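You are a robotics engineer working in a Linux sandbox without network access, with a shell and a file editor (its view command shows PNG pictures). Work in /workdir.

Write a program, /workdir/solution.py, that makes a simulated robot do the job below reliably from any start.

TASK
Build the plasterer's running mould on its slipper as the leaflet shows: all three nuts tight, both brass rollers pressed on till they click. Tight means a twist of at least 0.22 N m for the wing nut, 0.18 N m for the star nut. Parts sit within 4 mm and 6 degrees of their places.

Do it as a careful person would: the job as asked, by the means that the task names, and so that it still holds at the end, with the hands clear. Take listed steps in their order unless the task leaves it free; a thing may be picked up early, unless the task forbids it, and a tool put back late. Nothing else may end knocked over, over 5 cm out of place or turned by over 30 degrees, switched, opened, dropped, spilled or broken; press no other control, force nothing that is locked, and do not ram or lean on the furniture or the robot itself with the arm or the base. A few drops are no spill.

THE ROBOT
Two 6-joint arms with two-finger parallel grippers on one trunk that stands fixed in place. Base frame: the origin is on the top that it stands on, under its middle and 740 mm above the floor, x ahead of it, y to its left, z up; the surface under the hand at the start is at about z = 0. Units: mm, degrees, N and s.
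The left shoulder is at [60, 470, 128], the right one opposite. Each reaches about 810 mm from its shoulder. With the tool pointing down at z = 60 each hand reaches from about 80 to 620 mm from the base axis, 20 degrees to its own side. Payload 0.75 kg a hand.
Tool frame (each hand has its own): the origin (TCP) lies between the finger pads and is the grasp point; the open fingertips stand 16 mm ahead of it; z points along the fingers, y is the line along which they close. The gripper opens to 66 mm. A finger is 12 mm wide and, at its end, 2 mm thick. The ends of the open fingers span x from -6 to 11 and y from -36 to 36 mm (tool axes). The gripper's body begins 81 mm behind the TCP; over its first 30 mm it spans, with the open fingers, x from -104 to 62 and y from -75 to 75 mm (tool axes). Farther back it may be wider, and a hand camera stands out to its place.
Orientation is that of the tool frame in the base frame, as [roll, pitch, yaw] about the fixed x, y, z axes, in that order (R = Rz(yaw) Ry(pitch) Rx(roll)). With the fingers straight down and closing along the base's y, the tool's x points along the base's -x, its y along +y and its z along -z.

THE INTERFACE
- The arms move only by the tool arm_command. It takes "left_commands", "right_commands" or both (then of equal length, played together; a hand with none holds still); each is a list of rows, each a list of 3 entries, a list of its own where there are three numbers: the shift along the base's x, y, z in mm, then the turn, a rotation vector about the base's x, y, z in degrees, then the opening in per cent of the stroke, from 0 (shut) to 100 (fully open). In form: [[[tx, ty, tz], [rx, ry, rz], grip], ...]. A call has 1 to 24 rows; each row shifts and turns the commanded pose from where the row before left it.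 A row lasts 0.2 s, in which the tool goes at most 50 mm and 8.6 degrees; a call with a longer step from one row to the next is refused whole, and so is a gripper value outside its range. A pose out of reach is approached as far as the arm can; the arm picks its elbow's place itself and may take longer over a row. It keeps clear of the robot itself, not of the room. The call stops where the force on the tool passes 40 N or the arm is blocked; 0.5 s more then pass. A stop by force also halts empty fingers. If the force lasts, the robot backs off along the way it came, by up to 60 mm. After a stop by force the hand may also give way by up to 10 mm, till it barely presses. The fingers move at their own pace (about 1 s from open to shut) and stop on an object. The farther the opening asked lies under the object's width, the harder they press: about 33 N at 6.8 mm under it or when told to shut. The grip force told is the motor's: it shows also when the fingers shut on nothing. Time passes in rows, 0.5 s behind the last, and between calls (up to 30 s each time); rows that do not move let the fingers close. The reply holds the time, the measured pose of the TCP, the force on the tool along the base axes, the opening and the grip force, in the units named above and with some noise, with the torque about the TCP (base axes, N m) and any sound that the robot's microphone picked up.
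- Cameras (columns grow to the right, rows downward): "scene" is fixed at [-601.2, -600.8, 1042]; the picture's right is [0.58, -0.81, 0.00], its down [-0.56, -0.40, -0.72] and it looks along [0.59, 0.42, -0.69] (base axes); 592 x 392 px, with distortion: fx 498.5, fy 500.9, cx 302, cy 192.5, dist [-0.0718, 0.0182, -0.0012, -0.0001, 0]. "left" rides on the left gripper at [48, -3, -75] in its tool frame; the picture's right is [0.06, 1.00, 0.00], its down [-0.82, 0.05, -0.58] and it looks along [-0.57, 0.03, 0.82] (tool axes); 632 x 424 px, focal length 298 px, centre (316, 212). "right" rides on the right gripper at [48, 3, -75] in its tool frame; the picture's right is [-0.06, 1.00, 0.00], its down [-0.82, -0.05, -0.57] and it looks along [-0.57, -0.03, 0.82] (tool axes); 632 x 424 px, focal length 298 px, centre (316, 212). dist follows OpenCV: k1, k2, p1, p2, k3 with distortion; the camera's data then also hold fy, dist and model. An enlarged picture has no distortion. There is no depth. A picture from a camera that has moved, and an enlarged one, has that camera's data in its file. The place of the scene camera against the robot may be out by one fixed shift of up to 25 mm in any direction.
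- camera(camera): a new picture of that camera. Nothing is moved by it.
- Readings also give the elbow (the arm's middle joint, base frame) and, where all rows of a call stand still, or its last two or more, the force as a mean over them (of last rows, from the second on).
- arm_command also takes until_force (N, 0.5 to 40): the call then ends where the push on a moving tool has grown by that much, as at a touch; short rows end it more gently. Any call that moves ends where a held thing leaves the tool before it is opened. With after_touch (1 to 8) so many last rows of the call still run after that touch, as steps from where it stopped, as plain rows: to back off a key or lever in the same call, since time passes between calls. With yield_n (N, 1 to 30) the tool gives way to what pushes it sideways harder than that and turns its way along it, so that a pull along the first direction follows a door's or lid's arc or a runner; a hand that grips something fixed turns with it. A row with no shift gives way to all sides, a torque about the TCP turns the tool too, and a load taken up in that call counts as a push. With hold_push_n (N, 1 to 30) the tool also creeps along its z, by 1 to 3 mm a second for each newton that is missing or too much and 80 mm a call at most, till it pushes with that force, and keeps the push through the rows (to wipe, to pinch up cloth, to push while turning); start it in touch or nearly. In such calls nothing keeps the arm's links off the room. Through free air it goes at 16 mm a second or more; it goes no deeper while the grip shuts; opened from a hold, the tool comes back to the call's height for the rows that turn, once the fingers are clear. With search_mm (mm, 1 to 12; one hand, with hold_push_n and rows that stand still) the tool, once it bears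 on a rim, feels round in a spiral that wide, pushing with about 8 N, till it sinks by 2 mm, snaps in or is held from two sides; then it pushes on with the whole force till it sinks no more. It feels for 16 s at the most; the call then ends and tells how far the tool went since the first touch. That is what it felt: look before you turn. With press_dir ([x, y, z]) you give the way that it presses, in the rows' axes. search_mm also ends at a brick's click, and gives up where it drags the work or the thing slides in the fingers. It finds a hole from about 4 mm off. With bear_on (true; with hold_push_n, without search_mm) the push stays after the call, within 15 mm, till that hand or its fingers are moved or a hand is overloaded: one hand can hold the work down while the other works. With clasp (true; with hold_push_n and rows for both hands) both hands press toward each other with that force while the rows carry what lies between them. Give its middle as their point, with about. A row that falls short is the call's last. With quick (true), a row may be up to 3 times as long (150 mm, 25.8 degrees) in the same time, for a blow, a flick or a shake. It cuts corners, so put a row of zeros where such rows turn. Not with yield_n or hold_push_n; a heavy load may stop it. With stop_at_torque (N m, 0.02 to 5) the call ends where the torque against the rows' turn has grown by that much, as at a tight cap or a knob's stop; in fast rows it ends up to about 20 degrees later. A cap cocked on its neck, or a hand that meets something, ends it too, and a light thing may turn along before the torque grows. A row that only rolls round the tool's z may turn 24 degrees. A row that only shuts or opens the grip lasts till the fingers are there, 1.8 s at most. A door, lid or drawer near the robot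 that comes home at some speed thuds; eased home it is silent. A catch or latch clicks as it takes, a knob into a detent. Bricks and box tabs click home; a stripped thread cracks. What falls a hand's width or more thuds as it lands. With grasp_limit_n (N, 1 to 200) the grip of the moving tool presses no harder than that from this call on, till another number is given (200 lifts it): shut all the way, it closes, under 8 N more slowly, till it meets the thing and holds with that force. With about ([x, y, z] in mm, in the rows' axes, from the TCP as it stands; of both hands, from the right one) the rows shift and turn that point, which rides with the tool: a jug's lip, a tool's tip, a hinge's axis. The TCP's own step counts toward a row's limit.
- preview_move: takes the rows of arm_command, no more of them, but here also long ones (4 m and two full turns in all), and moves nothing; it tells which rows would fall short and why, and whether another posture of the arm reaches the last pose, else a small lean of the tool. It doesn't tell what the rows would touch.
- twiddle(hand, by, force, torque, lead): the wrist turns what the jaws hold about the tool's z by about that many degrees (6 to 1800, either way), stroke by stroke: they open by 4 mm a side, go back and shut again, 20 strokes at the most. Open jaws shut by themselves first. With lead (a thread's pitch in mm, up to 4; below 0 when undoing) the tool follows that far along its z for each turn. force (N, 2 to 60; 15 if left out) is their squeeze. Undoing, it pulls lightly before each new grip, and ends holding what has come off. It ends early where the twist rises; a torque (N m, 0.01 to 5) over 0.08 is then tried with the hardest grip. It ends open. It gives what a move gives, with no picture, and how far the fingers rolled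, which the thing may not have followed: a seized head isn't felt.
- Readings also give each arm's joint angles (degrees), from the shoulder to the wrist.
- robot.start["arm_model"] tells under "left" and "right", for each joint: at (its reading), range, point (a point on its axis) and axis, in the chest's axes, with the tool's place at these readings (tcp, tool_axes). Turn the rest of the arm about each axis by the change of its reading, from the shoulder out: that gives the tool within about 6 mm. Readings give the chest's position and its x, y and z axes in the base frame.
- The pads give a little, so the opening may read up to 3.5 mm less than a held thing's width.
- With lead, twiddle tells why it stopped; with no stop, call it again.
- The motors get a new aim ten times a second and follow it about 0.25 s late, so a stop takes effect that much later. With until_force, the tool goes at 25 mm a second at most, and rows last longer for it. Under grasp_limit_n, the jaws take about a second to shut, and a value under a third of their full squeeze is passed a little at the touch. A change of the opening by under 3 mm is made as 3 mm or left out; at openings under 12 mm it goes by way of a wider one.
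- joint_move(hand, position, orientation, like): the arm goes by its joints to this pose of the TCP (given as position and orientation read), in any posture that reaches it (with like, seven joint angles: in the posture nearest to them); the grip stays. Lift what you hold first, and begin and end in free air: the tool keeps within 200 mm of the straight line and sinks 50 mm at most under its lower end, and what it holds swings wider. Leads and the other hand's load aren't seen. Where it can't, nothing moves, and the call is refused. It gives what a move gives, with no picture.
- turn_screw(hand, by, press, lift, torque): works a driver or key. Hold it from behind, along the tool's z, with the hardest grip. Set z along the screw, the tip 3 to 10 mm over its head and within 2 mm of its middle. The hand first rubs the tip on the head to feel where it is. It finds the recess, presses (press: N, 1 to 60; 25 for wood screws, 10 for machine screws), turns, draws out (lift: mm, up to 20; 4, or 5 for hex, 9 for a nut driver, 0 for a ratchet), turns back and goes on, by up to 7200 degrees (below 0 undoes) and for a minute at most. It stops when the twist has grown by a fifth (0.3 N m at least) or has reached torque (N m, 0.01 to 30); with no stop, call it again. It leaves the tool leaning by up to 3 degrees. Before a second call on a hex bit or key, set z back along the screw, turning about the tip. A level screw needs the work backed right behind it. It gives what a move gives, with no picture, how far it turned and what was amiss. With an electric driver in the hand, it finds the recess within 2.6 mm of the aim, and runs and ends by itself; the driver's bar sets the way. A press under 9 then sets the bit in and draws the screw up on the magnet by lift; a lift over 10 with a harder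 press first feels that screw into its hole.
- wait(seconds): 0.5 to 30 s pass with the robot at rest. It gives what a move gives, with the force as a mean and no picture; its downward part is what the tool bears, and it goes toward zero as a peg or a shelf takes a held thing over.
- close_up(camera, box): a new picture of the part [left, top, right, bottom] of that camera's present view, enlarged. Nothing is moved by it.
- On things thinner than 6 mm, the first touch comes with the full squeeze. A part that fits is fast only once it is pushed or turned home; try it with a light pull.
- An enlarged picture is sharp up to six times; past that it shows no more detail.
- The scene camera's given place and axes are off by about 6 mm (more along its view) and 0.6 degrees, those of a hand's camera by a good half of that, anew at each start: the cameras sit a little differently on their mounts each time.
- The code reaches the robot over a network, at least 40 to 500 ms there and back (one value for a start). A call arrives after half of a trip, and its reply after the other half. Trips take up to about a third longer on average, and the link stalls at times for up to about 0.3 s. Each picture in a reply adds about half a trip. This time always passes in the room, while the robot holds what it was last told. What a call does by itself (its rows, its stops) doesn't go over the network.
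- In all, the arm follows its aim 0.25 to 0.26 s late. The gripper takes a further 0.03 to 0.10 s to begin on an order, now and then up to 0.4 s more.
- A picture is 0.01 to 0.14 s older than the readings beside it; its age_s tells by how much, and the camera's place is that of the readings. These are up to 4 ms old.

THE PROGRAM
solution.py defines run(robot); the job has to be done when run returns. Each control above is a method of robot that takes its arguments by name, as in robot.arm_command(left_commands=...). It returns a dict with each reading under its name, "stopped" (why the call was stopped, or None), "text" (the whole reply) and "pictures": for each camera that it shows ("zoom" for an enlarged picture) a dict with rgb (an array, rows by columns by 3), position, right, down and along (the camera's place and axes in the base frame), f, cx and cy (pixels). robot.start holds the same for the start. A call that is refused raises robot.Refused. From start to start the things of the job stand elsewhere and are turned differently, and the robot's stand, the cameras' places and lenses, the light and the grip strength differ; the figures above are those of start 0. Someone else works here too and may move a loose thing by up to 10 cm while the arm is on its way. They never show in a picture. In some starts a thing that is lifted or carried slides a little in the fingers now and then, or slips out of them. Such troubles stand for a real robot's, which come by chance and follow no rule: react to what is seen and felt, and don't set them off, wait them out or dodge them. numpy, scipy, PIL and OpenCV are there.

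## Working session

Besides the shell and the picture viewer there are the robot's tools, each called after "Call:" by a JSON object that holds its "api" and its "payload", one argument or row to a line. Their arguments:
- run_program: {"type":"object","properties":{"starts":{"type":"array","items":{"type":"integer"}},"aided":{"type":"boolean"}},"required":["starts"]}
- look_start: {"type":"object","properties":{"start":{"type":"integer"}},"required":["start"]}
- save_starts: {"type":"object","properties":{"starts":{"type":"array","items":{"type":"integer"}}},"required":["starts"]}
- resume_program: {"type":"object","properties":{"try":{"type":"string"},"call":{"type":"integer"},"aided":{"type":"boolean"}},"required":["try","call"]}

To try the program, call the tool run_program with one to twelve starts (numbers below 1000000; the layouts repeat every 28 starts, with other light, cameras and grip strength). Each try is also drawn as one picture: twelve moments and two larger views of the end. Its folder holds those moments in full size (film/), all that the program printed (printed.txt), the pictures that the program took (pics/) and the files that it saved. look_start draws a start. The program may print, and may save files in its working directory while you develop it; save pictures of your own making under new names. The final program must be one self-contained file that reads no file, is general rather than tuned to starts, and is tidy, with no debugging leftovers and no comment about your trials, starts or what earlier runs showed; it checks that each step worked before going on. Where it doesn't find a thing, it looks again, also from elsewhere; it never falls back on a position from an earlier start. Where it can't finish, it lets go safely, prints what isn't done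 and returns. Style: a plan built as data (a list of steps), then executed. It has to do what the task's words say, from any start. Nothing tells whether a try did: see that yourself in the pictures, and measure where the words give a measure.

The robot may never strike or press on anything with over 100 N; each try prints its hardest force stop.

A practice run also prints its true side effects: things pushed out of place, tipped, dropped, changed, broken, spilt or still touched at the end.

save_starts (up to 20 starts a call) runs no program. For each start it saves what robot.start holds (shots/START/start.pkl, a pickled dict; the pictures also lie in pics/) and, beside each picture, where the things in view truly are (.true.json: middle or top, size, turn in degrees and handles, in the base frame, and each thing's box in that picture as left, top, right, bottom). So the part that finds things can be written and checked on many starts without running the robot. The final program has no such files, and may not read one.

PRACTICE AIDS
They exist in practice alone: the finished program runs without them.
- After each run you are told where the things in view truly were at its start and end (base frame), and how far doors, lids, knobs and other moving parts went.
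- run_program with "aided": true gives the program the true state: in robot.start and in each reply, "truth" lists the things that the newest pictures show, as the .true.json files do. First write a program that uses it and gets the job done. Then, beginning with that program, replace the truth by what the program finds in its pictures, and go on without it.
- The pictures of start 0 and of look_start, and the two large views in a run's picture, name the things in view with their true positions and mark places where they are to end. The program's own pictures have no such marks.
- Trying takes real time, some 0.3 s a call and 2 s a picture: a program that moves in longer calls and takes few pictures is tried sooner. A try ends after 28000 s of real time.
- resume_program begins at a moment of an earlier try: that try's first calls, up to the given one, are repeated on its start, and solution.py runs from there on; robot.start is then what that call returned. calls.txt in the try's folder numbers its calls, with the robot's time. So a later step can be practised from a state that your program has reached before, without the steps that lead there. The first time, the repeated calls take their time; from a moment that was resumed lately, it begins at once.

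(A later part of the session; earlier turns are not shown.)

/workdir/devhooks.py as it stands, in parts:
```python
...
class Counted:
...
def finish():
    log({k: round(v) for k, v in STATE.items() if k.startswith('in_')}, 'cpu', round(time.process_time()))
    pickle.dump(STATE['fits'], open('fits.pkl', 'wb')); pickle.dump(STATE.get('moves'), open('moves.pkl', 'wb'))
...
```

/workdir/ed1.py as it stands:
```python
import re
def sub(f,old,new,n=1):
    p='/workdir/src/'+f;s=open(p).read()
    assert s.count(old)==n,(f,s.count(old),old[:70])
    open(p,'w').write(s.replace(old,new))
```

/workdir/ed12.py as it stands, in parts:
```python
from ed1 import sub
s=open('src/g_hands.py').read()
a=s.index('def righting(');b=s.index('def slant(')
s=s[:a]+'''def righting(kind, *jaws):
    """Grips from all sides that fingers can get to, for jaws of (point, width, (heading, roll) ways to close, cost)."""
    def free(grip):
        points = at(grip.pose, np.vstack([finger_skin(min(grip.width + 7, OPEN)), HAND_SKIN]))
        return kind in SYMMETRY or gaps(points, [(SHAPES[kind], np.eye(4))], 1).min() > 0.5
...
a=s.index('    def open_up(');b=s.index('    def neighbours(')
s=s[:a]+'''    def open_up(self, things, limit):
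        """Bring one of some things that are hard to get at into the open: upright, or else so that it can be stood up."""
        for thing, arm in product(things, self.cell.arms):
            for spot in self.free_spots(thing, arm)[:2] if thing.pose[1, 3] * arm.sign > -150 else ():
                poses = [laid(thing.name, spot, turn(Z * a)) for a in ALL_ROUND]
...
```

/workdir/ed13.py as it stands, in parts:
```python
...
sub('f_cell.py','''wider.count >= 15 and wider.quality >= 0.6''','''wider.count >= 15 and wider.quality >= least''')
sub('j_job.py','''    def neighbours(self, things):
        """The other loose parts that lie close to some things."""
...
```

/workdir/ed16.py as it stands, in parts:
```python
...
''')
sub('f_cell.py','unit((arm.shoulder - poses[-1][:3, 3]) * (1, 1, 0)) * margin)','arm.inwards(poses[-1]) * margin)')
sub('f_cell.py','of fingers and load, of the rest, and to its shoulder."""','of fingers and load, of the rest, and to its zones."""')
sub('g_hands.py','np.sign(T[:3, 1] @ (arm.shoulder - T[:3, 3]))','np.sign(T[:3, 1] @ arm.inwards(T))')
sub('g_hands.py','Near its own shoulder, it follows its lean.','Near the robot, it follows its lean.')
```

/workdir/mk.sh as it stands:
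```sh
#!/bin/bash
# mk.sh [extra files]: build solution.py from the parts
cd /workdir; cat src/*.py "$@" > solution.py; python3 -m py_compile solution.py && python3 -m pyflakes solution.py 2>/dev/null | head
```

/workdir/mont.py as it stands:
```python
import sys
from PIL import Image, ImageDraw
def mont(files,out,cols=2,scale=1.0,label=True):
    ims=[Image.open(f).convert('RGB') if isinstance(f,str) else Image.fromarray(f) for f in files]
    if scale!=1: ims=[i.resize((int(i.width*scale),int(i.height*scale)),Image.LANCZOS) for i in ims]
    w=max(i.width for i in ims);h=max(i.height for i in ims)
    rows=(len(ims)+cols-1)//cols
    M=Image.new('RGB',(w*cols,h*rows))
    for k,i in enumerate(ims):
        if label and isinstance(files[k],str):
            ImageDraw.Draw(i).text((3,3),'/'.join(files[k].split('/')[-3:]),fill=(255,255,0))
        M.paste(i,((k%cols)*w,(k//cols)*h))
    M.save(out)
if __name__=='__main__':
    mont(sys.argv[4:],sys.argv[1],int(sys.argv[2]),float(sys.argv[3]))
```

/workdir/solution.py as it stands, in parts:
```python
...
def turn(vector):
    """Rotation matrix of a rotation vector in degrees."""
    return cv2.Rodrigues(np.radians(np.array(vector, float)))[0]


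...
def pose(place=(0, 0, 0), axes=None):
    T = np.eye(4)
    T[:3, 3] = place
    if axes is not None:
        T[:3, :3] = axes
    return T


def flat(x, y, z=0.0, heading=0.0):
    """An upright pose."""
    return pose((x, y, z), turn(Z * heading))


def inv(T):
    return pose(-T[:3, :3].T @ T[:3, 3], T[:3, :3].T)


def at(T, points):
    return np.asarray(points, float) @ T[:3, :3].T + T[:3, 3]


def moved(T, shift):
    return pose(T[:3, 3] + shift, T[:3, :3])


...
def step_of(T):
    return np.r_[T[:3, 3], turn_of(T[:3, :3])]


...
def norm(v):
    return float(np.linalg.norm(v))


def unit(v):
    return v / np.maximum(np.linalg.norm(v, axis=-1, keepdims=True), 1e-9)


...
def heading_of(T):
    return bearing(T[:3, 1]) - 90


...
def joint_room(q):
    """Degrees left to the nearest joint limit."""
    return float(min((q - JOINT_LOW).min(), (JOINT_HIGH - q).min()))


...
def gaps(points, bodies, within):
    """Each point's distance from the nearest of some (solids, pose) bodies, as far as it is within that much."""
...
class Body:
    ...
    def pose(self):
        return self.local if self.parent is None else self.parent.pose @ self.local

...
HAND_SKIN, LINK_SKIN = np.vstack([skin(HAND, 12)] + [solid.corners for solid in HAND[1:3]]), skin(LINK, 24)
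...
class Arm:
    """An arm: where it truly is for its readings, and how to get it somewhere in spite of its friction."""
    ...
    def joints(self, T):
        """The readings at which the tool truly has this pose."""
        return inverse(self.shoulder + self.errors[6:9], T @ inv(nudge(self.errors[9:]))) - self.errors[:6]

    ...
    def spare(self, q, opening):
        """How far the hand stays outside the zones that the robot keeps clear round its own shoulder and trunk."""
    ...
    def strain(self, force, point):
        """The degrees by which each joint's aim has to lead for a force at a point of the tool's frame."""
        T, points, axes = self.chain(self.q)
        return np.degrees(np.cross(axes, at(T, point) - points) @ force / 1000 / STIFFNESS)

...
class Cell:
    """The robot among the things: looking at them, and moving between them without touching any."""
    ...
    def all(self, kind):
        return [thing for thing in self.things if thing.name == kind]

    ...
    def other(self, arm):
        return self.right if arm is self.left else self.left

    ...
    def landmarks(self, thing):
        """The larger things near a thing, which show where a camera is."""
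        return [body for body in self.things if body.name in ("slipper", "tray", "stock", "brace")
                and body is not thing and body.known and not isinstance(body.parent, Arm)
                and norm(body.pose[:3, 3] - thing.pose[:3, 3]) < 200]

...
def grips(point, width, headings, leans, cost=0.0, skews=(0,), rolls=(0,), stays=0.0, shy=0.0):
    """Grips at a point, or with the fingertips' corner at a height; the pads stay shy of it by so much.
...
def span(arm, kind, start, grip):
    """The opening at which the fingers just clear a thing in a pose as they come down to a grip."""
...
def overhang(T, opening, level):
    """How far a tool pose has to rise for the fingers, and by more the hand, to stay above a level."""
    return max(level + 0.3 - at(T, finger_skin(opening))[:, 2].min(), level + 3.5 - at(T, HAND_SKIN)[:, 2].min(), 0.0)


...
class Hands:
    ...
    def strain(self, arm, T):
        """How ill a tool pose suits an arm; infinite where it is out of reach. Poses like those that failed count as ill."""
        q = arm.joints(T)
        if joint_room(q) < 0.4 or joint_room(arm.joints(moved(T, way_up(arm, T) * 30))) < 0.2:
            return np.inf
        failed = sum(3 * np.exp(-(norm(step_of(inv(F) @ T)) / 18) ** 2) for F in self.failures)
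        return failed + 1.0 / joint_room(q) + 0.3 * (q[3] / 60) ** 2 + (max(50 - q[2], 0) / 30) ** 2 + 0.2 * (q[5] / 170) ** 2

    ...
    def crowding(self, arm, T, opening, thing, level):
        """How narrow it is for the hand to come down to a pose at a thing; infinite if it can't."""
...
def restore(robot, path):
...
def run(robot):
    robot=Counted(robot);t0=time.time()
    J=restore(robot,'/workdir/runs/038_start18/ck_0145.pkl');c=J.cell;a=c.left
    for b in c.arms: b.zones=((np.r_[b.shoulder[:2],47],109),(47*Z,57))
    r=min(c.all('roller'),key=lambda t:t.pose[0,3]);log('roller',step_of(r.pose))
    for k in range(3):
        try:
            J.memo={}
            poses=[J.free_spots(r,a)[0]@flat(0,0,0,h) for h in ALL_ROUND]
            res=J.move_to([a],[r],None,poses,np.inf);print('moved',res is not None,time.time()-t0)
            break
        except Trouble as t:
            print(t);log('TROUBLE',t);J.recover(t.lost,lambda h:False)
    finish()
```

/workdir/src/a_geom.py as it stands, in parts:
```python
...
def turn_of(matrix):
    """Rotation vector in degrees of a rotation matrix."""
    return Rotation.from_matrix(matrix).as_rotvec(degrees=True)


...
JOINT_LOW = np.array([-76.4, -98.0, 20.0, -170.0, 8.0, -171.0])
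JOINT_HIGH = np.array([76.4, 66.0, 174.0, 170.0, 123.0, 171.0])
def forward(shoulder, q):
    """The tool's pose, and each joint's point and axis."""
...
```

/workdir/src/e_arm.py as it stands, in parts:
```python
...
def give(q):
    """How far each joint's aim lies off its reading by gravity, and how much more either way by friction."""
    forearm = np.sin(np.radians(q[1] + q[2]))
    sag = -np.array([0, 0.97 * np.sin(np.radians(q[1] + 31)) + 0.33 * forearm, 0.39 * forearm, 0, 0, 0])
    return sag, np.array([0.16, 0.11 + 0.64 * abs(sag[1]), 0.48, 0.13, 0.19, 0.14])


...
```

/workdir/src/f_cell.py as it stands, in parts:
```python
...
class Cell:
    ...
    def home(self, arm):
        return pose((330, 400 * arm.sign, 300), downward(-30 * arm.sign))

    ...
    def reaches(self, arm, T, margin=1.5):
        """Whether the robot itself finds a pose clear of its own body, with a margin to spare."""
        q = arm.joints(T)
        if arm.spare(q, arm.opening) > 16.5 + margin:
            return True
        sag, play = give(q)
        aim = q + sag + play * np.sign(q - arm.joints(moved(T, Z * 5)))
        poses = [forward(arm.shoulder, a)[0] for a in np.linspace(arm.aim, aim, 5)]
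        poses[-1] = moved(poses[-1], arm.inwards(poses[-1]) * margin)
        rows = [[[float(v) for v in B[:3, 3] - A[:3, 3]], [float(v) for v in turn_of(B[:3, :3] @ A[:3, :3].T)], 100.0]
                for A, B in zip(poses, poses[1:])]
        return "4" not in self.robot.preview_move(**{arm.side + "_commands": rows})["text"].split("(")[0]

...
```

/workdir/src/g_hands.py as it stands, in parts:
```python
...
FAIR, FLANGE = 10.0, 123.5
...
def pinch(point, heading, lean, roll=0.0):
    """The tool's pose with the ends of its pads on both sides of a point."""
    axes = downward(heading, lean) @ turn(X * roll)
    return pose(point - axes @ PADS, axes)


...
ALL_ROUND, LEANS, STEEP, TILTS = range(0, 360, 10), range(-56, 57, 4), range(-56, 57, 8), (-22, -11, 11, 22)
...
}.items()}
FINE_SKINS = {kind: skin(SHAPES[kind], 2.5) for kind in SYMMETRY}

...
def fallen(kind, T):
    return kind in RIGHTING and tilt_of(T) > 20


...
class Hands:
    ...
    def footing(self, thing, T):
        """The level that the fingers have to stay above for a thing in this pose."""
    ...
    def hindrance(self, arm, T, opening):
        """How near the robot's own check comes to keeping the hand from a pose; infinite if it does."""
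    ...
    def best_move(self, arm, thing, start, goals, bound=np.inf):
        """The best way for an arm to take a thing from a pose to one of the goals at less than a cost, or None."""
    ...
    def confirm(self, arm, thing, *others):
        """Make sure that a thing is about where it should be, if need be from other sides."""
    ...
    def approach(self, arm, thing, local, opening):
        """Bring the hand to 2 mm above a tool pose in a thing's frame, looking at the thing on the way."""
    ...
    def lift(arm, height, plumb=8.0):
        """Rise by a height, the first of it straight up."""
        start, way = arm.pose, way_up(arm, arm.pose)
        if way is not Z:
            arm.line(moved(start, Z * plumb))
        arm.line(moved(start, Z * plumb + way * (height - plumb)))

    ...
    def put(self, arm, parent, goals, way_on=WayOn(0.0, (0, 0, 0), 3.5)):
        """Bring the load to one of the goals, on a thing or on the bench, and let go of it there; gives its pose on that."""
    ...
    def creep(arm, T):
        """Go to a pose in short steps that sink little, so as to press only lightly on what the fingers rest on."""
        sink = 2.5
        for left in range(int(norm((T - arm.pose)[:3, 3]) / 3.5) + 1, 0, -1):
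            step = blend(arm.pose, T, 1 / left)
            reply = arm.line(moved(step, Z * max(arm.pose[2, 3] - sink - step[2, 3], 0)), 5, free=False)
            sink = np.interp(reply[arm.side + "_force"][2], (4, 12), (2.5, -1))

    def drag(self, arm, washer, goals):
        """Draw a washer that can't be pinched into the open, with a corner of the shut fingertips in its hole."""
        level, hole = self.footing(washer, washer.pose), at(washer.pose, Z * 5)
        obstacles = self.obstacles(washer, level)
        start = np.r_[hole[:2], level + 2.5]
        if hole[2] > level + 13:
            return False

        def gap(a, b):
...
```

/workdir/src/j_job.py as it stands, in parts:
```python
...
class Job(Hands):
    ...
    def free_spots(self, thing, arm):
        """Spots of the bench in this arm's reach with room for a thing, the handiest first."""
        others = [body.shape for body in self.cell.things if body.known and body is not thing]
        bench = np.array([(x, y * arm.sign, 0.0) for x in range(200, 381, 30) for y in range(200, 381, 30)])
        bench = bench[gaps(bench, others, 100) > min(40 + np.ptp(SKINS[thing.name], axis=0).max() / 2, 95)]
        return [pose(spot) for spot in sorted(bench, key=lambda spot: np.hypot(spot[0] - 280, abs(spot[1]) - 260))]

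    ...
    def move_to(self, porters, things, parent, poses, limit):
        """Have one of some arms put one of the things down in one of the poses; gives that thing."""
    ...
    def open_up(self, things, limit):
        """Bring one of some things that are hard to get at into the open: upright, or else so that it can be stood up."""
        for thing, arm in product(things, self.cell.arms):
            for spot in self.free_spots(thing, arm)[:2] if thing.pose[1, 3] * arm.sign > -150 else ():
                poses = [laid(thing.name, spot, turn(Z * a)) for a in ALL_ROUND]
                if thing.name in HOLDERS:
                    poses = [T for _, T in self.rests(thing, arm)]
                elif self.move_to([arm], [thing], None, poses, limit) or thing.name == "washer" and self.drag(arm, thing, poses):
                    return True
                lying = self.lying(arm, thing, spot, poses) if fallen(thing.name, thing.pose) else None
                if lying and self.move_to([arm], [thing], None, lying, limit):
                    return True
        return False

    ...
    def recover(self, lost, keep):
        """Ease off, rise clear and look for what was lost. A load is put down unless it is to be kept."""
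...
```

Call:
{"api": "resume_program", "payload": {
  "try": "038_start18",
  "call": 145
}}

```text
start 18: the program ran to its end; ended at 249 s after 19 calls; force stops 0; side effects: none; picture: runs/043_start18/film.png
truly, at the start (base frame, mm): mould slipper middle [204.0, -21.0, 27.0], turned -119.0 degrees; mould stock middle [215.0, 195.0, 83.0], turned -90.0 degrees; zinc template middle [161.0, 314.0, 89.0], turned -90.0 degrees; mould brace middle [158.0, -298.0, 48.0], turned -94.0 degrees; thick washer middle [27.0, -273.0, 11.0], turned -99.0 degrees; mould brace middle [331.0, -287.0, 48.0], turned -108.0 degrees; thick washer middle [11.0, -323.0, 15.0], turned -85.0 degrees; wing nut middle [78.0, -275.0, 20.0], turned -85.0 degrees; guide roller middle [-36.0, 74.0, 9.0], turned -73.0 degrees; wing nut middle [58.0, -337.0, 20.0], turned -108.0 degrees; guide roller middle [111.0, 233.0, 9.0], turned -60.0 degrees; star nut middle [29.0, 249.0, 15.0], turned -58.0 degrees; masking tape roll middle [510.0, 450.0, 18.0], turned -90.0 degrees; leaflet middle [468.0, 62.0, 133.0], turned -94.0 degrees
truly, at the end (base frame, mm): mould slipper middle [205.0, -6.0, 27.0], turned -90.0 degrees; mould stock middle [204.0, -6.0, 83.0], turned -90.0 degrees; mould brace middle [158.0, -298.0, 48.0], turned -94.0 degrees; thick washer middle [27.0, -273.0, 11.0], turned -99.0 degrees; mould brace middle [179.0, 67.0, 70.0], turned 92.0 degrees; thick washer middle [11.0, -323.0, 15.0], turned -85.0 degrees; wing nut middle [78.0, -275.0, 20.0], turned -85.0 degrees; guide roller middle [-36.0, 74.0, 9.0], turned -73.0 degrees; wing nut middle [58.0, -337.0, 20.0], turned -108.0 degrees; guide roller middle [111.0, 233.0, 9.0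], turned -60.0 degrees; star nut middle [29.0, 249.0, 15.0], turned -58.0 degrees; leaflet middle [468.0, 62.0, 133.0], turned -94.0 degrees
moved False 20.143880128860474
```

```bash
cd /workdir; cat runs/043_start18/log.txt | cut -c1-200 | head -40; cat > t72.py <<'E'
import sys,builtins,pickle,numpy as np
sys.argv=['x']
src=open('solution.py').read();exec(src)
J=restore(None,'/workdir/runs/038_start18/ck_0145.pkl');c=J.cell;a=c.left
for b in c.arms: b.zones=((np.r_[b.shoulder[:2],47],109),(47*Z,57))
r=min(c.all('roller'),key=lambda t:t.pose[0,3]);print(step_of(r.pose),a.errors)
out=[]
for h,shy in ((9,0),(10,5),(11,8),(11,11),(13,8),(13,11)):
  for lean in np.arange(-70,-50,1.5):
    for hd in range(0,60,2):
      for hd in (hd,hd+180):
        g=grips(h,23,[hd-heading_of(r.pose)],[lean],shy=shy)[0];T=r.pose@g.pose
        q=a.joints(T)
        if joint_room(q)<0.4: continue
        op=span(a,'roller',r.pose,g)+4
        out.append((a.spare(q,op),h,shy,lean,hd,op,joint_room(q),overhang(T,op,0),at(T,HAND_SKIN)[:,2].min(),J.strain(a,T),J.crowding(a,T,op,r,0)))
for key in ((9,0),(10,5),(11,8),(11,11),(13,8),(13,11)):
    o=[x for x in out if x[1:3]==key and x[7]<.6]
    for x in sorted(o,reverse=True)[:5]: print(np.round(x,1))
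    print()
E
mkdir -p /tmp/w; cd /tmp/w; cp /workdir/solution.py .; python3 /workdir/t72.py
```

```text
[145 0s] roller [-34.97  76.03  -0.     0.    -0.    84.24]
[146 0s] preview left hand would fall short: row 3, 4 (row 3: the arm would m
[147 0s] preview left hand would fall short: row 3, 4 (row 3: the arm would m
[148 0s] preview left hand would fall short: row 3, 4 (row 3: the arm would m
[149 0s] preview left hand would fall short: row 3, 4 (row 3: the arm would m
[150 0s] preview left hand would fall short: row 3, 4 (row 3: the arm would m
[151 0s] preview left hand would fall short: row 3, 4 (row 3: the arm would m
[152 0s] preview left hand would fall short: row 3, 4 (row 3: the arm would m
[153 0s] preview left hand would fall short: row 3, 4 (row 3: the arm would m
[154 0s] preview left hand would fall short: row 3, 4 (row 3: the arm would m
[155 0s] preview left hand would fall short: row 3, 4 (row 3: the arm would m
[156 0s] preview left hand would fall short: row 3, 4 (row 3: the arm would m
[157 0s] preview left hand would fall short: row 3, 4 (row 3: the arm would m
[158 0s] preview left hand would fall short: row 3, 4 (row 3: the arm would m
[159 0s] preview left hand would fall short: row 3, 4 (row 3: the arm would m
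[160 0s] preview left hand would fall short: row 3, 4 (row 3: the arm would m
[161 0s] preview left hand would fall short: row 3, 4 (row 3: the arm would m
[162 0s] preview left hand would fall short: row 3, 4 (row 3: the arm would m
[163 0s] preview left hand would fall short: row 3, 4 (row 3: the arm would m
[164 0s] preview left hand would fall short: row 3, 4 (row 3: the arm would m
[164 0s] {'in_preview_move': 18} cpu 5
[-34.97  76.03  -0.     0.    -0.    84.24] [-1.62  0.66 -0.26  5.01 -0.99 -1.2  -1.14 -0.93  0.11  0.52 -0.15  0.13  0.03 -0.05  0.03]
[ -9.5   9.    0.  -62.5 210.   27.8   0.4   0.    5.4   3.2   inf]
[-10.1   9.    0.  -62.5 208.   27.8   0.8   0.    5.4   2.2   inf]
[-10.7   9.    0.  -61.  206.   27.8   0.6   0.    8.2   2.5   inf]
[-10.8   9.    0.  -62.5 206.   27.8   1.1   0.    5.4   1.8   inf]
[-11.3   9.    0.  -61.  204.   27.8   0.8   0.    8.2   2.    inf]

[ -6.5  10.    5.  -64.  216.   28.2   0.5   0.    3.5   3.2   5.5]
[ -6.5  10.    5.  -62.5 214.   28.2   0.5   0.    6.4   3.    3. ]
[ -6.6  10.    5.  -61.  212.   28.3   0.5   0.    9.2   3.1   1.5]
[ -6.8  10.    5.  -64.  214.   28.2   1.    0.    3.5   2.1   5.5]
[ -6.9  10.    5.  -62.5 212.   28.3   0.9   0.    6.4   2.    3. ]

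[ -4.3  11.    8.  -64.  218.   27.6   0.4   0.    4.5   3.4   4.5]
[ -4.4  11.    8.  -62.5 216.   27.2   0.5   0.    7.4   2.9   2.3]
[ -4.6  11.    8.  -64.  216.   27.2   1.    0.    4.5   2.1   4.5]
[ -4.7  11.    8.  -61.  214.   27.8   0.6   0.   10.2   2.8   1.1]
[ -4.9  11.    8.  -59.5 212.   27.7   0.5   0.   13.1   2.9   1. ]

[ -2.2  11.   11.  -62.5 218.   27.    0.5   0.    7.4   3.    2.3]
[ -2.4  11.   11.  -64.  218.   27.    1.    0.    4.5   2.1   4.5]
[ -2.5  11.   11.  -61.  216.   27.    0.6   0.   10.2   2.7   1.1]
[ -2.7  11.   11.  -59.5 214.   27.    0.6   0.   13.1   2.6   0.9]
[ -2.8  11.   11.  -62.5 216.   27.    1.1   0.    7.4   2.    2.3]

[ -4.   13.    8.  -64.  218.   27.    0.4   0.    6.5   3.4   2.9]
[ -4.2  13.    8.  -65.5 218.   27.    0.9   0.    3.6   2.3   5.4]
[ -4.3  13.    8.  -61.  214.   27.    0.6   0.   12.2   2.8   0.9]
[ -4.4  13.    8.  -62.5 216.   27.4   0.5   0.    9.4   2.9   1.4]
[ -4.5  13.    8.  -59.5 212.   27.    0.5   0.   15.1   2.9   1. ]

[ -1.9  13.   11.  -65.5 220.   27.    0.8   0.    3.6   2.4   5.7]
[ -2.1  13.   11.  -62.5 218.   27.    0.5   0.    9.4   3.    1.4]
[ -2.4  13.   11.  -64.  218.   27.    1.    0.    6.5   2.1   2.9]
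[ -2.5  13.   11.  -61.  216.   27.    0.6   0.   12.2   2.7   0.9]
[ -2.6  13.   11.  -65.5 218.   27.    1.5   0.    3.6   1.8   5.4]
```

```bash
cd /workdir; sed -n 83,104p src/j_job.py; cat > ed17.py <<'E'
from ed1 import sub
s=open('src/g_hands.py').read()
i=s.index('    def drag(self, arm, washer, goals):')
s=s[:i]+'''    def drag(self, arm, thing, goals):
        """Draw a part that can't be pinched into the open, with a corner of the shut fingertips in its hole or on its top."""
        level, height = self.footing(thing, thing.pose), DRAGGED[thing.name]
        obstacles, top = self.obstacles(thing, level), at(thing.pose, Z * height)
        start = np.r_[top[:2], level + 2.5]
        if top[2] > level + height + 8 or fallen(thing.name, thing.pose):
            return False

        def gap(a, b):
            return gaps(np.linspace(a, b, 15), obstacles, 40).min()

        rays = [turn(Z * heading) @ X for heading in range(0, 360, 15)]
        turns = [start + ray * far for ray in rays for far in (7, 14, 24) if gap(start, start + ray * far) > min(gap(start, start), 11.5) - 0.3]
        ways = [(via, via + ray * far) for via in turns if gap(via, via) > 12 for ray in rays[::2] for far in (10, 25, 40)]
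        ways = [(via, end) for via, end in ways if gap(via, end) > 12
                and all(self.footing(thing, pose(end * (1, 1, 0) + 11 * ray)) == level for ray in rays[::6])]
        ways.sort(key=lambda way: (norm(way[0] - start) + norm(way[1] - way[0])) / 6 - min(gap(way[1], way[1]), 32) - way[1][0] / 8)
        tried = []
        for via, end in ways:
            if len(tried) < 8 and all(norm(end - other) > 10 for other in tried):
                tried.append(end)
                move = self.best_move(arm, thing, pose(end - Z * 2.5), goals, FAIR)
                points = [top - Z * 3] + [point + Z * (height - 5.5) for point in (start + unit(via - start) * 6, via, end)]
                rated = [(sum(self.strain(arm, T) + self.crowding(arm, T, 0, thing, level) for T in path) + 4 * grip.cost, k, path)
                         for k, grip in enumerate(CORNERS * bool(move)) for path in [[pose(point) @ grip.pose for point in points]]]
                for cost, _, path in sorted(rated)[:12]:
                    if cost < np.inf and all(self.hindrance(arm, T, 0) < np.inf for T in path):
                        log('drag', start, via, end, cost, move.cost, step_of(path[0]))
                        self.cell.park(self.cell.other(arm))
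                        self.approach(arm, thing, inv(thing.pose) @ moved(path[0], Z * 2), 0)
                        shift = at(thing.pose, Z * height) - top
                        for T in path:
                            self.creep(arm, moved(T, shift * (1, 1, 0)))
                        self.lift(arm, 30)
                        thing.put(None, pose(end - Z * 2.5 + shift * (1, 1, 0)), (2, 2, 0.1, 0.1, 0.1, 2))
                        self.confirm(arm, thing, *self.cell.landmarks(thing))
                        return True
        return False
'''
open('src/g_hands.py','w').write(s)
sub('g_hands.py','''FINE_SKINS = {''','''DRAGGED = {"washer": 5.0, "roller": 17.8}
CORNERS = grips(0, 0, ALL_ROUND, (-64, -60, -56, -52, -45, -38, 38, 45, 52))
FINE_SKINS = {''')
sub('j_job.py','thing.name == "washer" and self.drag','thing.name in DRAGGED and self.drag')
E
cp -r src old/src_043; python3 ed17.py; cat > exp10.py <<'E'
def run(robot):
    robot=Counted(robot);t0=time.time()
    J=restore(robot,'/workdir/runs/038_start18/ck_0145.pkl');c=J.cell;a=c.left
    for b in c.arms: b.zones=((np.r_[b.shoulder[:2],47],109),(47*Z,57))
    r=min(c.all('roller'),key=lambda t:t.pose[0,3]);log('roller',step_of(r.pose))
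    for k in range(3):
        try:
            J.memo={}
            poses=[J.free_spots(r,a)[0]@flat(0,0,0,h) for h in ALL_ROUND]
            res=J.move_to([a],[r],None,poses,FAIR);print('moved',res is not None,time.time()-t0)
            if res: break
            res=J.drag(a,r,poses);print('dragged',res,time.time()-t0)
            if not res: break
        except Trouble as t:
            print(t);log('TROUBLE',t);J.recover(t.lost,lambda h:False)
    finish()
E
./mk.sh devhooks.py exp10.py; cat > t73.py <<'E'
import sys,builtins,pickle,numpy as np,time
src=open('solution.py').read();exec(src)
J=restore(None,'/workdir/runs/038_start18/ck_0145.pkl');c=J.cell;a=c.left
for b in c.arms: b.zones=((np.r_[b.shoulder[:2],47],109),(47*Z,57))
r=min(c.all('roller'),key=lambda t:t.pose[0,3]);print(step_of(r.pose),a.errors)
log=print
Cell.reaches=lambda s,a,T,m=1.5: a.spare(a.joints(T),a.opening)>m
def sg(s,w,**k): s.opening=w
Arm.set_grip=sg
class Stop(Exception): pass
def park(*a): raise Stop
Cell.park=park
J.memo={};poses=[J.free_spots(r,a)[0]@flat(0,0,0,h) for h in ALL_ROUND];t0=time.time()
try: print(J.drag(a,r,poses))
except Stop: pass
print(time.time()-t0)
E
cd /tmp/w; cp /workdir/solution.py .; python3 /workdir/t73.py
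```

```text
                     for a in range(heading, 360, period)]
            if poses and self.move_to((arm, self.cell.other(arm)), things, parent, poses, limit):
                return True
        return False

    def open_up(self, things, limit):
        """Bring one of some things that are hard to get at into the open: upright, or else so that it can be stood up."""
        for thing, arm in product(things, self.cell.arms):
            for spot in self.free_spots(thing, arm)[:2] if thing.pose[1, 3] * arm.sign > -150 else ():
                poses = [laid(thing.name, spot, turn(Z * a)) for a in ALL_ROUND]
                if thing.name in HOLDERS:
                    poses = [T for _, T in self.rests(thing, arm)]
                elif self.move_to([arm], [thing], None, poses, limit) or thing.name == "washer" and self.drag(arm, thing, poses):
                    return True
                lying = self.lying(arm, thing, spot, poses) if fallen(thing.name, thing.pose) else None
                if lying and self.move_to([arm], [thing], None, lying, limit):
                    return True
        return False

    def lying(self, arm, thing, spot, goals):
        """Poses for a fallen thing to lie in on a spot, from which an arm can bring it to one of some goals."""
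        kind = thing.name
[-34.97  76.03  -0.     0.    -0.    84.24] [-1.62  0.66 -0.26  5.01 -0.99 -1.2  -1.14 -0.93  0.11  0.52 -0.15  0.13  0.03 -0.05  0.03]
drag [-34.97  76.03   2.5 ] [-28.91  79.53   2.5 ] [-7.26 92.03  2.5 ] 21.26426382742443 7.389131461241822 [-27.91  78.6   29.61 145.57  25.67 -84.04]
15.289788484573364
```

Call:
{"api": "resume_program", "payload": {
  "try": "038_start18",
  "call": 145
}}

```text
start 18: the program ran to its end; ended at 387 s after 591 calls; force stops 0; side effects: none; picture: runs/044_start18/film.png
truly, at the start (base frame, mm): mould slipper middle [204.0, -21.0, 27.0], turned -119.0 degrees; mould stock middle [215.0, 195.0, 83.0], turned -90.0 degrees; zinc template middle [161.0, 314.0, 89.0], turned -90.0 degrees; mould brace middle [158.0, -298.0, 48.0], turned -94.0 degrees; thick washer middle [27.0, -273.0, 11.0], turned -99.0 degrees; mould brace middle [331.0, -287.0, 48.0], turned -108.0 degrees; thick washer middle [11.0, -323.0, 15.0], turned -85.0 degrees; wing nut middle [78.0, -275.0, 20.0], turned -85.0 degrees; guide roller middle [-36.0, 74.0, 9.0], turned -73.0 degrees; wing nut middle [58.0, -337.0, 20.0], turned -108.0 degrees; guide roller middle [111.0, 233.0, 9.0], turned -60.0 degrees; star nut middle [29.0, 249.0, 15.0], turned -58.0 degrees; masking tape roll middle [510.0, 450.0, 18.0], turned -90.0 degrees; leaflet middle [468.0, 62.0, 133.0], turned -94.0 degrees
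truly, at the end (base frame, mm): mould slipper middle [205.0, -6.0, 27.0], turned -90.0 degrees; mould stock middle [204.0, -6.0, 83.0], turned -90.0 degrees; mould brace middle [158.0, -298.0, 48.0], turned -94.0 degrees; thick washer middle [27.0, -273.0, 11.0], turned -99.0 degrees; mould brace middle [179.0, 67.0, 70.0], turned 92.0 degrees; thick washer middle [11.0, -323.0, 15.0], turned -85.0 degrees; wing nut middle [78.0, -275.0, 20.0], turned -85.0 degrees; guide roller middle [-36.0, 74.0, 9.0], turned -73.0 degrees; wing nut middle [58.0, -337.0, 20.0], turned -108.0 degrees; guide roller middle [111.0, 233.0, 9.0], turned -60.0 degrees; star nut middle [29.0, 249.0, 15.0], turned -58.0 degrees; leaflet middle [468.0, 62.0, 133.0], turned -94.0 degrees
moved False 0.5135934352874756
dragged False 315.2843987941742
```

```bash
cd /workdir; cut -c1-200 runs/044_start18/log.txt | awk '{$1="";$2="";print}' | uniq -c | head -20; head -12 runs/044_start18/calls.txt | cut -c1-200; sed -n 146,152p runs/044_start18/calls.txt | cut -c1-700
```

```text
      1   roller [-34.97 76.03 -0. 0. -0. 84.24]
      8   preview left hand would fall short: row 3, 4 (row 3: the arm would m
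      1   preview left hand would fall short: row 4 (row 4: the arm would meet
      1   preview left hand would fall short: row 3, 4 (row 3: the arm would m
      1   preview left hand would fall short: row 4 (row 4: the arm would meet
      1   preview left hand would fall short: row 3, 4 (row 3: the arm would m
      1   preview left hand would fall short: row 4 (row 4: the arm would meet
      7   preview left hand would fall short: row 3, 4 (row 3: the arm would m
      1   preview left hand would fall short: row 4 (row 4: the arm would meet
      1   preview left hand would fall short: row 3, 4 (row 3: the arm would m
      1   preview left hand would fall short: row 4 (row 4: the arm would meet
      1   preview left hand would fall short: row 3, 4 (row 3: the arm would m
      1   preview left hand would fall short: row 4 (row 4: the arm would meet
     13   preview left hand would fall short: row 3, 4 (row 3: the arm would m
      1   preview left hand would fall short: row 4 (row 4: the arm would meet
      2   preview left hand would fall short: row 3, 4 (row 3: the arm would m
      4   preview left hand would fall short: row 4 (row 4: the arm would meet
      1   preview left hand would fall short: row 3, 4 (row 3: the arm would m
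      2   preview left hand would fall short: row 4 (row 4: the arm would meet
      2   preview left hand would fall short: row 3, 4 (row 3: the arm would m
1 3.1 s arm_command
2 4.0 s arm_command
3 6.1 s arm_command
4 11.4 s arm_command
5 12.5 s arm_command
6 12.7 s camera
7 24.2 s close_up
8 35.9 s close_up
9 42.1 s close_up
10 52.4 s arm_command
11 53.5 s arm_command
12 53.7 s camera
146 245.5 s preview_move
147 245.9 s preview_move
148 246.2 s preview_move
149 246.5 s preview_move
150 246.8 s preview_move
151 247.1 s preview_move
152 247.4 s preview_move
```

```bash
cd /workdir; cat > ed18.py <<'E'
from ed1 import sub
sub('f_cell.py','''        """Whether the robot itself finds a pose clear of its own body, with a margin to spare."""
''','''        """Whether the robot itself, coming from the open, finds a pose clear of its own body with a margin to spare."""
''')
sub('f_cell.py','''        poses = [forward(arm.shoulder, a)[0] for a in np.linspace(arm.aim, aim, 5)]
''','''        via = np.r_[arm.joints(self.home(arm))[:3], (arm.aim + aim)[3:] / 2]
        back = np.clip(arm.joints(moved(T @ pose(-Z * 30), Z * 15)), JOINT_LOW, JOINT_HIGH)
        poses = [forward(arm.shoulder, a)[0] for a in (*np.linspace(arm.aim, via, 3), *np.linspace(via, back, 4)[1:], aim)]
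''')
sub('f_cell.py','''return "4" not in self.robot''','''return str(len(rows)) not in self.robot''')
E
python3 ed18.py; cat > exp10.py <<'E'
def old_reaches(self, arm, T, margin=1.5):
        q = arm.joints(T)
        sag, play = give(q)
        aim = q + sag + play * np.sign(q - arm.joints(moved(T, Z * 5)))
        poses = [forward(arm.shoulder, a)[0] for a in np.linspace(arm.aim, aim, 5)]
        poses[-1] = moved(poses[-1], unit((arm.shoulder - poses[-1][:3, 3]) * (1, 1, 0)) * margin)
        rows = [[[float(v) for v in B[:3, 3] - A[:3, 3]], [float(v) for v in turn_of(B[:3, :3] @ A[:3, :3].T)], 100.0]
                for A, B in zip(poses, poses[1:])]
        return "4" not in self.robot.preview_move(**{arm.side + "_commands": rows})["text"].split("(")[0]
def run(robot):
    robot=Counted(robot);t0=time.time()
    J=restore(robot,'/workdir/runs/038_start18/ck_0145.pkl');c=J.cell;a=c.left
    for b in c.arms: b.zones=((np.r_[b.shoulder[:2],47],109),(47*Z,57))
    r=min(c.all('roller'),key=lambda t:t.pose[0,3]);log('roller',step_of(r.pose))
    g=np.random.default_rng(0);res=[]
    while len(res)<40:
        b=c.arms[len(res)%2];p=b.shoulder*(1,1,0)+turn(Z*g.uniform(0,360))@X*g.uniform(110,200)+Z*g.uniform(5,25)
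        T=pinch(p,g.uniform(0,360),g.uniform(-50,50));q=b.joints(T)
        if joint_room(q)>1 and -9<b.spare(q,b.opening)<17:
            res.append((round(b.spare(q,b.opening),1),b.side[0],int(old_reaches(c,b,T)),int(c.reaches(b,T))))
    print(sorted(res))
    for k in range(3):
        try:
            J.memo={}
            poses=[J.free_spots(r,a)[0]@flat(0,0,0,h) for h in ALL_ROUND]
            res=J.move_to([a],[r],None,poses,FAIR);print('moved',res is not None,time.time()-t0)
            if res: break
            res=J.drag(a,r,poses);print('dragged',res,time.time()-t0)
            if not res: break
        except Trouble as t:
            print(t);log('TROUBLE',t);J.recover(t.lost,lambda h:False)
    finish()
E
./mk.sh devhooks.py exp10.py
```

```text
(no output)
```

Call:
{"api": "resume_program", "payload": {
  "try": "038_start18",
  "call": 145
}}

```text
start 18: the program crashed; ended at 521 s after 842 calls; force stops 0; side effects: none; picture: runs/045_start18/film.png
truly, at the start (base frame, mm): mould slipper middle [204.0, -21.0, 27.0], turned -119.0 degrees; mould stock middle [215.0, 195.0, 83.0], turned -90.0 degrees; zinc template middle [161.0, 314.0, 89.0], turned -90.0 degrees; mould brace middle [158.0, -298.0, 48.0], turned -94.0 degrees; thick washer middle [27.0, -273.0, 11.0], turned -99.0 degrees; mould brace middle [331.0, -287.0, 48.0], turned -108.0 degrees; thick washer middle [11.0, -323.0, 15.0], turned -85.0 degrees; wing nut middle [78.0, -275.0, 20.0], turned -85.0 degrees; guide roller middle [-36.0, 74.0, 9.0], turned -73.0 degrees; wing nut middle [58.0, -337.0, 20.0], turned -108.0 degrees; guide roller middle [111.0, 233.0, 9.0], turned -60.0 degrees; star nut middle [29.0, 249.0, 15.0], turned -58.0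 degrees; masking tape roll middle [510.0, 450.0, 18.0], turned -90.0 degrees; leaflet middle [468.0, 62.0, 133.0], turned -94.0 degrees
truly, at the end (base frame, mm): mould slipper middle [205.0, -6.0, 27.0], turned -90.0 degrees; mould stock middle [204.0, -6.0, 83.0], turned -90.0 degrees; zinc template middle [161.0, 314.0, 89.0], turned -90.0 degrees; mould brace middle [158.0, -298.0, 48.0], turned -94.0 degrees; thick washer middle [27.0, -273.0, 11.0], turned -99.0 degrees; mould brace middle [179.0, 67.0, 70.0], turned 92.0 degrees; thick washer middle [11.0, -323.0, 15.0], turned -85.0 degrees; wing nut middle [78.0, -275.0, 20.0], turned -85.0 degrees; guide roller middle [-37.0, 74.0, 9.0], turned -73.0 degrees; wing nut middle [58.0, -337.0, 20.0], turned -108.0 degrees; guide roller middle [111.0, 233.0, 9.0], turned -60.0 degrees; star nut middle [29.0, 249.0, 15.0], turned -58.0 degrees; leaflet middle [468.0, 62.0, 133.0], turned -94.0 degrees
'r', 0, 0), (-6.5, 'r', 0, 0), (-5.9, 'l', 0, 0), (-4.9, 'l', 1, 1), (-4.7, 'r', 0, 0), (-3.9, 'l', 1, 1), (1.1, 'r', 0, 0), (2.3, 'l', 0, 0), (2.3, 'r', 0, 0), (3.1, 'r', 0, 0), (3.3, 'l', 0, 0), (3.6, 'r', 0, 0), (4.5, 'l', 0, 0), (4.6, 'l', 0, 0), (4.6, 'r', 1, 1), (4.9, 'r', 0, 0), (5.7, 'r', 0, 0), (5.8, 'r', 0, 0), (6.6, 'l', 0, 1), (6.9, 'l', 0, 0), (7.3, 'l', 1, 1), (8.2, 'r', 0, 0), (8.3, 'r', 0, 0), (9.1, 'r', 0, 0), (9.9, 'l', 0, 1), (10.0, 'l', 0, 1), (10.2, 'l', 0, 0), (11.9, 'l', 0, 1), (12.5, 'l', 1, 1), (12.7, 'r', 0, 0), (13.1, 'r', 1, 1), (13.5, 'l', 0, 0), (14.5, 'l', 1, 1), (15.2, 'l', 1, 1), (16.7, 'r', 0, 0)]
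moved False 38.65429162979126
dragged True 212.23911952972412
moved False 212.74728631973267
the roller isn't where it should be
Traceback (most recent call last):
  File "solution.py", line 2535, in run
    res=J.drag(a,r,poses);print('dragged',res,time.time()-t0)
  File "solution.py", line 2026, in drag
    self.confirm(arm, thing, *self.cell.landmarks(thing))
    ~~~~~~~~~~~~^^^^^^^^^^^^^^^^^^^^^^^^^^^^^^^^^^^^^^^^^
  File "solution.py", line 1816, in confirm
    raise Trouble("the %s isn't where it should be" % thing.name, thing)
devmod.Trouble: the roller isn't where it should be

During handling of the above exception, another exception occurred:

Traceback (most recent call last):
  File "solution.py", line 2538, in run
    print(t);log('TROUBLE',t);J.recover(t.lost,lambda h:False)
                              ~~~~~~~~~^^^^^^^^^^^^^^^^^^^^^^^
  File "solution.py", line 2345, in recover
    self.scout.find({thing.name for thing in lost})
    ~~~~~~~~~~~~~~~^^^^^^^^^^^^^^^^^^^^^^^^^^^^^^^^
  File "solution.py", line 1521, in find
    self.scan(arm, T)
    ~~~~~~~~~^^^^^^^^
  File "solution.py", line 1502, in scan
    self.search(arm.snap(cell.frame(arm, place + np.vstack([np.eye(3), -np.eye(3)]) * (70, 70, 20))), arm)
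    ~~~~~~~~~~~^^^^^^^^^^^^^^^^^^^^^^^^^^^^^^^^^^^^^^^^^^^^^^^^^^^^^^^^^^^^^^^^^^^^^^^^^^^^^^^^^^^^^^^^^^^
  File "solution.py", line 1468, in search
    likely = self.spot(picture, arm, thing)
  File "solution.py", line 1428, in spot
    sunk = gaps(at(U, CORNERS[kind]), self.cell.around(arm), 1) < -6
                      ~~~~~~~^^^^^^
TypeError: list indices must be integers or slices, not str
```

```bash
cd /workdir; sed -i 's/^CORNERS = grips(0, 0/TIPS_DOWN = grips(0, 0/; s/enumerate(CORNERS \* bool/enumerate(TIPS_DOWN * bool/' src/g_hands.py; grep -v "preview" runs/045_start18/log.txt | cut -c1-190 | head -60; python3 - <<'E'
import pickle
E
ls runs/045_start18 runs/045_start18/ov | head -60; grep -c preview runs/045_start18/log.txt
```

```text
[145 0s] roller [-34.97  76.03  -0.     0.    -0.    84.24]
[477 323s] drag [-34.97  76.03   2.5 ] [-11.79  82.24   2.5 ] [-1.79 82.24  2.5 ] 21.3699163810559 8.033939219513726 [-27.91  78.6   29.61 145.57  25.67 -84.04]
[482 337s]   fit 482 left roller q 0.90 n 83 step [ 0.29  0.23  0.83  0.15  0.06 -0.05] sd [1.78 2.46 1.37 0.26 0.29 0.63]
[483 337s]   fit 483 left roller q 0.83 n 209 step [-0.03  0.03  0.1   0.02 -0.01 -0.03] sd [1.16 2.35 1.01 0.24 0.23 0.63]
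[487 341s]   fit 487 left roller q 0.78 n 194 step [ 0.08 -0.43  0.26  0.02 -0.04 -0.04] sd [0.99 1.81 0.74 0.24 0.22 0.62]
[506 360s]   fit 506 left roller q 0.35 n 92 step [-0.71  2.41  1.64 -0.03  0.06 -0.05] sd [3.47 2.8  1.1  0.23 0.24 2.04]
[506 360s]   fit 506 left roller q 0.43 n 72 step [-24.17  -3.56  -4.16   0.14  -0.1    2.07] sd [4.59 4.1  1.14 0.38 0.39 4.49]
[507 360s]   fit 507 left roller q 0.21 n 211 step [-1.29  2.25  1.4  -0.02  0.06 -0.11] sd [3.47 2.8  1.11 0.23 0.24 2.04]
[507 360s]   fit 507 left roller q 0.84 n 161 step [-33.49  -6.13   0.09   0.05   0.13   1.51] sd [4.59 4.1  1.15 0.38 0.39 4.49]
[941 469s] drag [-25.99  78.76   2.5 ] [-19.93  82.26   2.5 ] [ 5.07 82.26  2.5 ] 25.39420819716472 9.355760507856543 [-18.59  80.07  29.91 151.13  13.22 -87.25]
[945 476s]   fit 945 left roller q 0.81 n 79 step [-2.45 -1.12 -1.11 -0.03  0.08 -2.47] sd [2.69 0.77 1.11 0.32 0.35 3.46]
[946 476s]   fit 946 left roller q 0.81 n 202 step [-1.83 -0.4  -0.44  0.01 -0.02  0.91] sd [2.57 0.53 1.01 0.29 0.33 2.88]
[950 480s]   fit 950 left roller q 0.78 n 190 step [-1.55 -0.45 -0.48  0.06 -0.01 -0.13] sd [2.   0.55 0.74 0.26 0.32 2.2 ]
[971 501s]   fit 971 left roller q 0.29 n 92 step [-1.9   3.63  0.83  0.03  0.06 -0.11] sd [3.47 2.63 1.15 0.24 0.24 2.04]
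[971 501s]   fit 971 left roller q 0.33 n 75 step [-19.63  -1.41  -3.74   0.01  -0.14   0.04] sd [4.58 3.99 1.19 0.38 0.38 4.49]
[972 501s]   fit 972 left roller q 0.22 n 210 step [-2.44  3.4   0.62  0.02  0.04 -0.12] sd [3.47 2.63 1.16 0.24 0.24 2.04]
[972 501s]   fit 972 left roller q 0.22 n 207 step [-3.76  3.08  0.31  0.01  0.01 -0.15] sd [4.58 3.99 1.19 0.38 0.38 4.49]
[975 507s]   fit 975 left brace q 0.61 n 11 step [-3.2  -1.25  1.62  0.05  0.27  0.24] sd [1.24 1.49 1.2  0.26 0.26 0.31]
[979 510s]   fit 979 left brace q 0.64 n 16 step [-2.94 -1.97  1.52  0.08  0.16  0.31] sd [1.23 1.48 1.2  0.26 0.26 0.31]
[980 510s] TROUBLE the roller isn't where it should be
[980 510s] LOST roller [ 3.82 81.75  0.    0.    0.    0.  ]
[986 520s]   fit 986 left slipper q 0.92 n 91 step [ 1.17 -0.83 -1.03 -0.04 -0.15  0.02] sd [1.95 1.96 1.9  0.24 0.24 0.28]
[986 520s]   fit 986 left tray q 0.98 n 50 step [-3.28 -1.37  1.22 -0.16  0.17 -0.2 ] sd [1.36 2.18 1.61 0.14 0.17 0.17]
[986 520s]   fit 986 left stock q 0.88 n 128 step [0.44 0.31 0.75 0.11 0.29 0.27] sd [0.51 1.29 1.46 0.24 0.26 0.52]
[986 520s]   fit 986 left template q 0.87 n 69 step [ 0.18  0.01  0.42  0.03 -0.01 -0.02] sd [1.06 0.71 1.91 0.16 0.2  0.21]
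[986 520s]   fit 986 left brace q 0.79 n 64 step [ 1.08 -0.71  0.91 -0.11  0.04  0.14] sd [1.06 2.59 1.74 0.13 0.15 0.18]
[986 520s]   fit 986 left brace q 0.16 n 87 step [-0.11 -0.27  0.45 -0.01  0.01  0.02] sd [0.58 1.02 1.53 0.16 0.18 0.17]
[986 520s]   fit 986 left star nut q 0.65 n 62 step [ 0.25 -0.03  0.57 -0.05 -0.04 -0.57] sd [2.91 1.98 4.73 0.13 0.12 1.13]
[986 520s]   fit 986 left roller q 0.63 n 30 step [ 1.94  0.57 -4.17 -0.    0.   -0.06] sd [3.19 0.79 6.18 0.1  0.12 0.56]
[986 520s]   fit 986 left wing nut q 0.81 n 20 step [-1.49 -3.15  2.29  0.02 -0.02 -0.04] sd [4.59 9.72 6.21 0.1  0.12 0.34]
[986 520s]    spot roller lie 0 0 [-28.54  77.23   0.     0.     0.   -17.89] q 0.74 n 31 [-2.87 -3.72 -4.24 -0.   -0.    0.  ]
[987 520s]    spot roller lie 0 0 [-28.53  77.44   0.     0.     0.   -21.66] q 1.00 n 177 [-1.13 -1.65 -1.82  0.   -0.   -0.03]
runs/045_start18:
calls.txt
film
film.png
log.txt
ov
pics
printed.txt
solution.py

runs/045_start18/ov:
0482_left.jpg
0483_left.jpg
0487_left.jpg
0506_left.jpg
0507_left.jpg
0945_left.jpg
0946_left.jpg
0950_left.jpg
0971_left.jpg
0972_left.jpg
0975_left.jpg
0979_left.jpg
0986_left.jpg
409
```

```bash
cd /workdir; python3 mont.py m.png 3 0.8 runs/045_start18/ov/{0482,0487,0506,0507,0945,0950}_left.jpg; ls runs/045_start18/film | head -20
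```

```text
00_243s.png
01_256s.png
02_284s.png
03_299s.png
04_315s.png
05_351s.png
06_370s.png
07_410s.png
08_431s.png
09_454s.png
10_506s.png
11_521s.png
```

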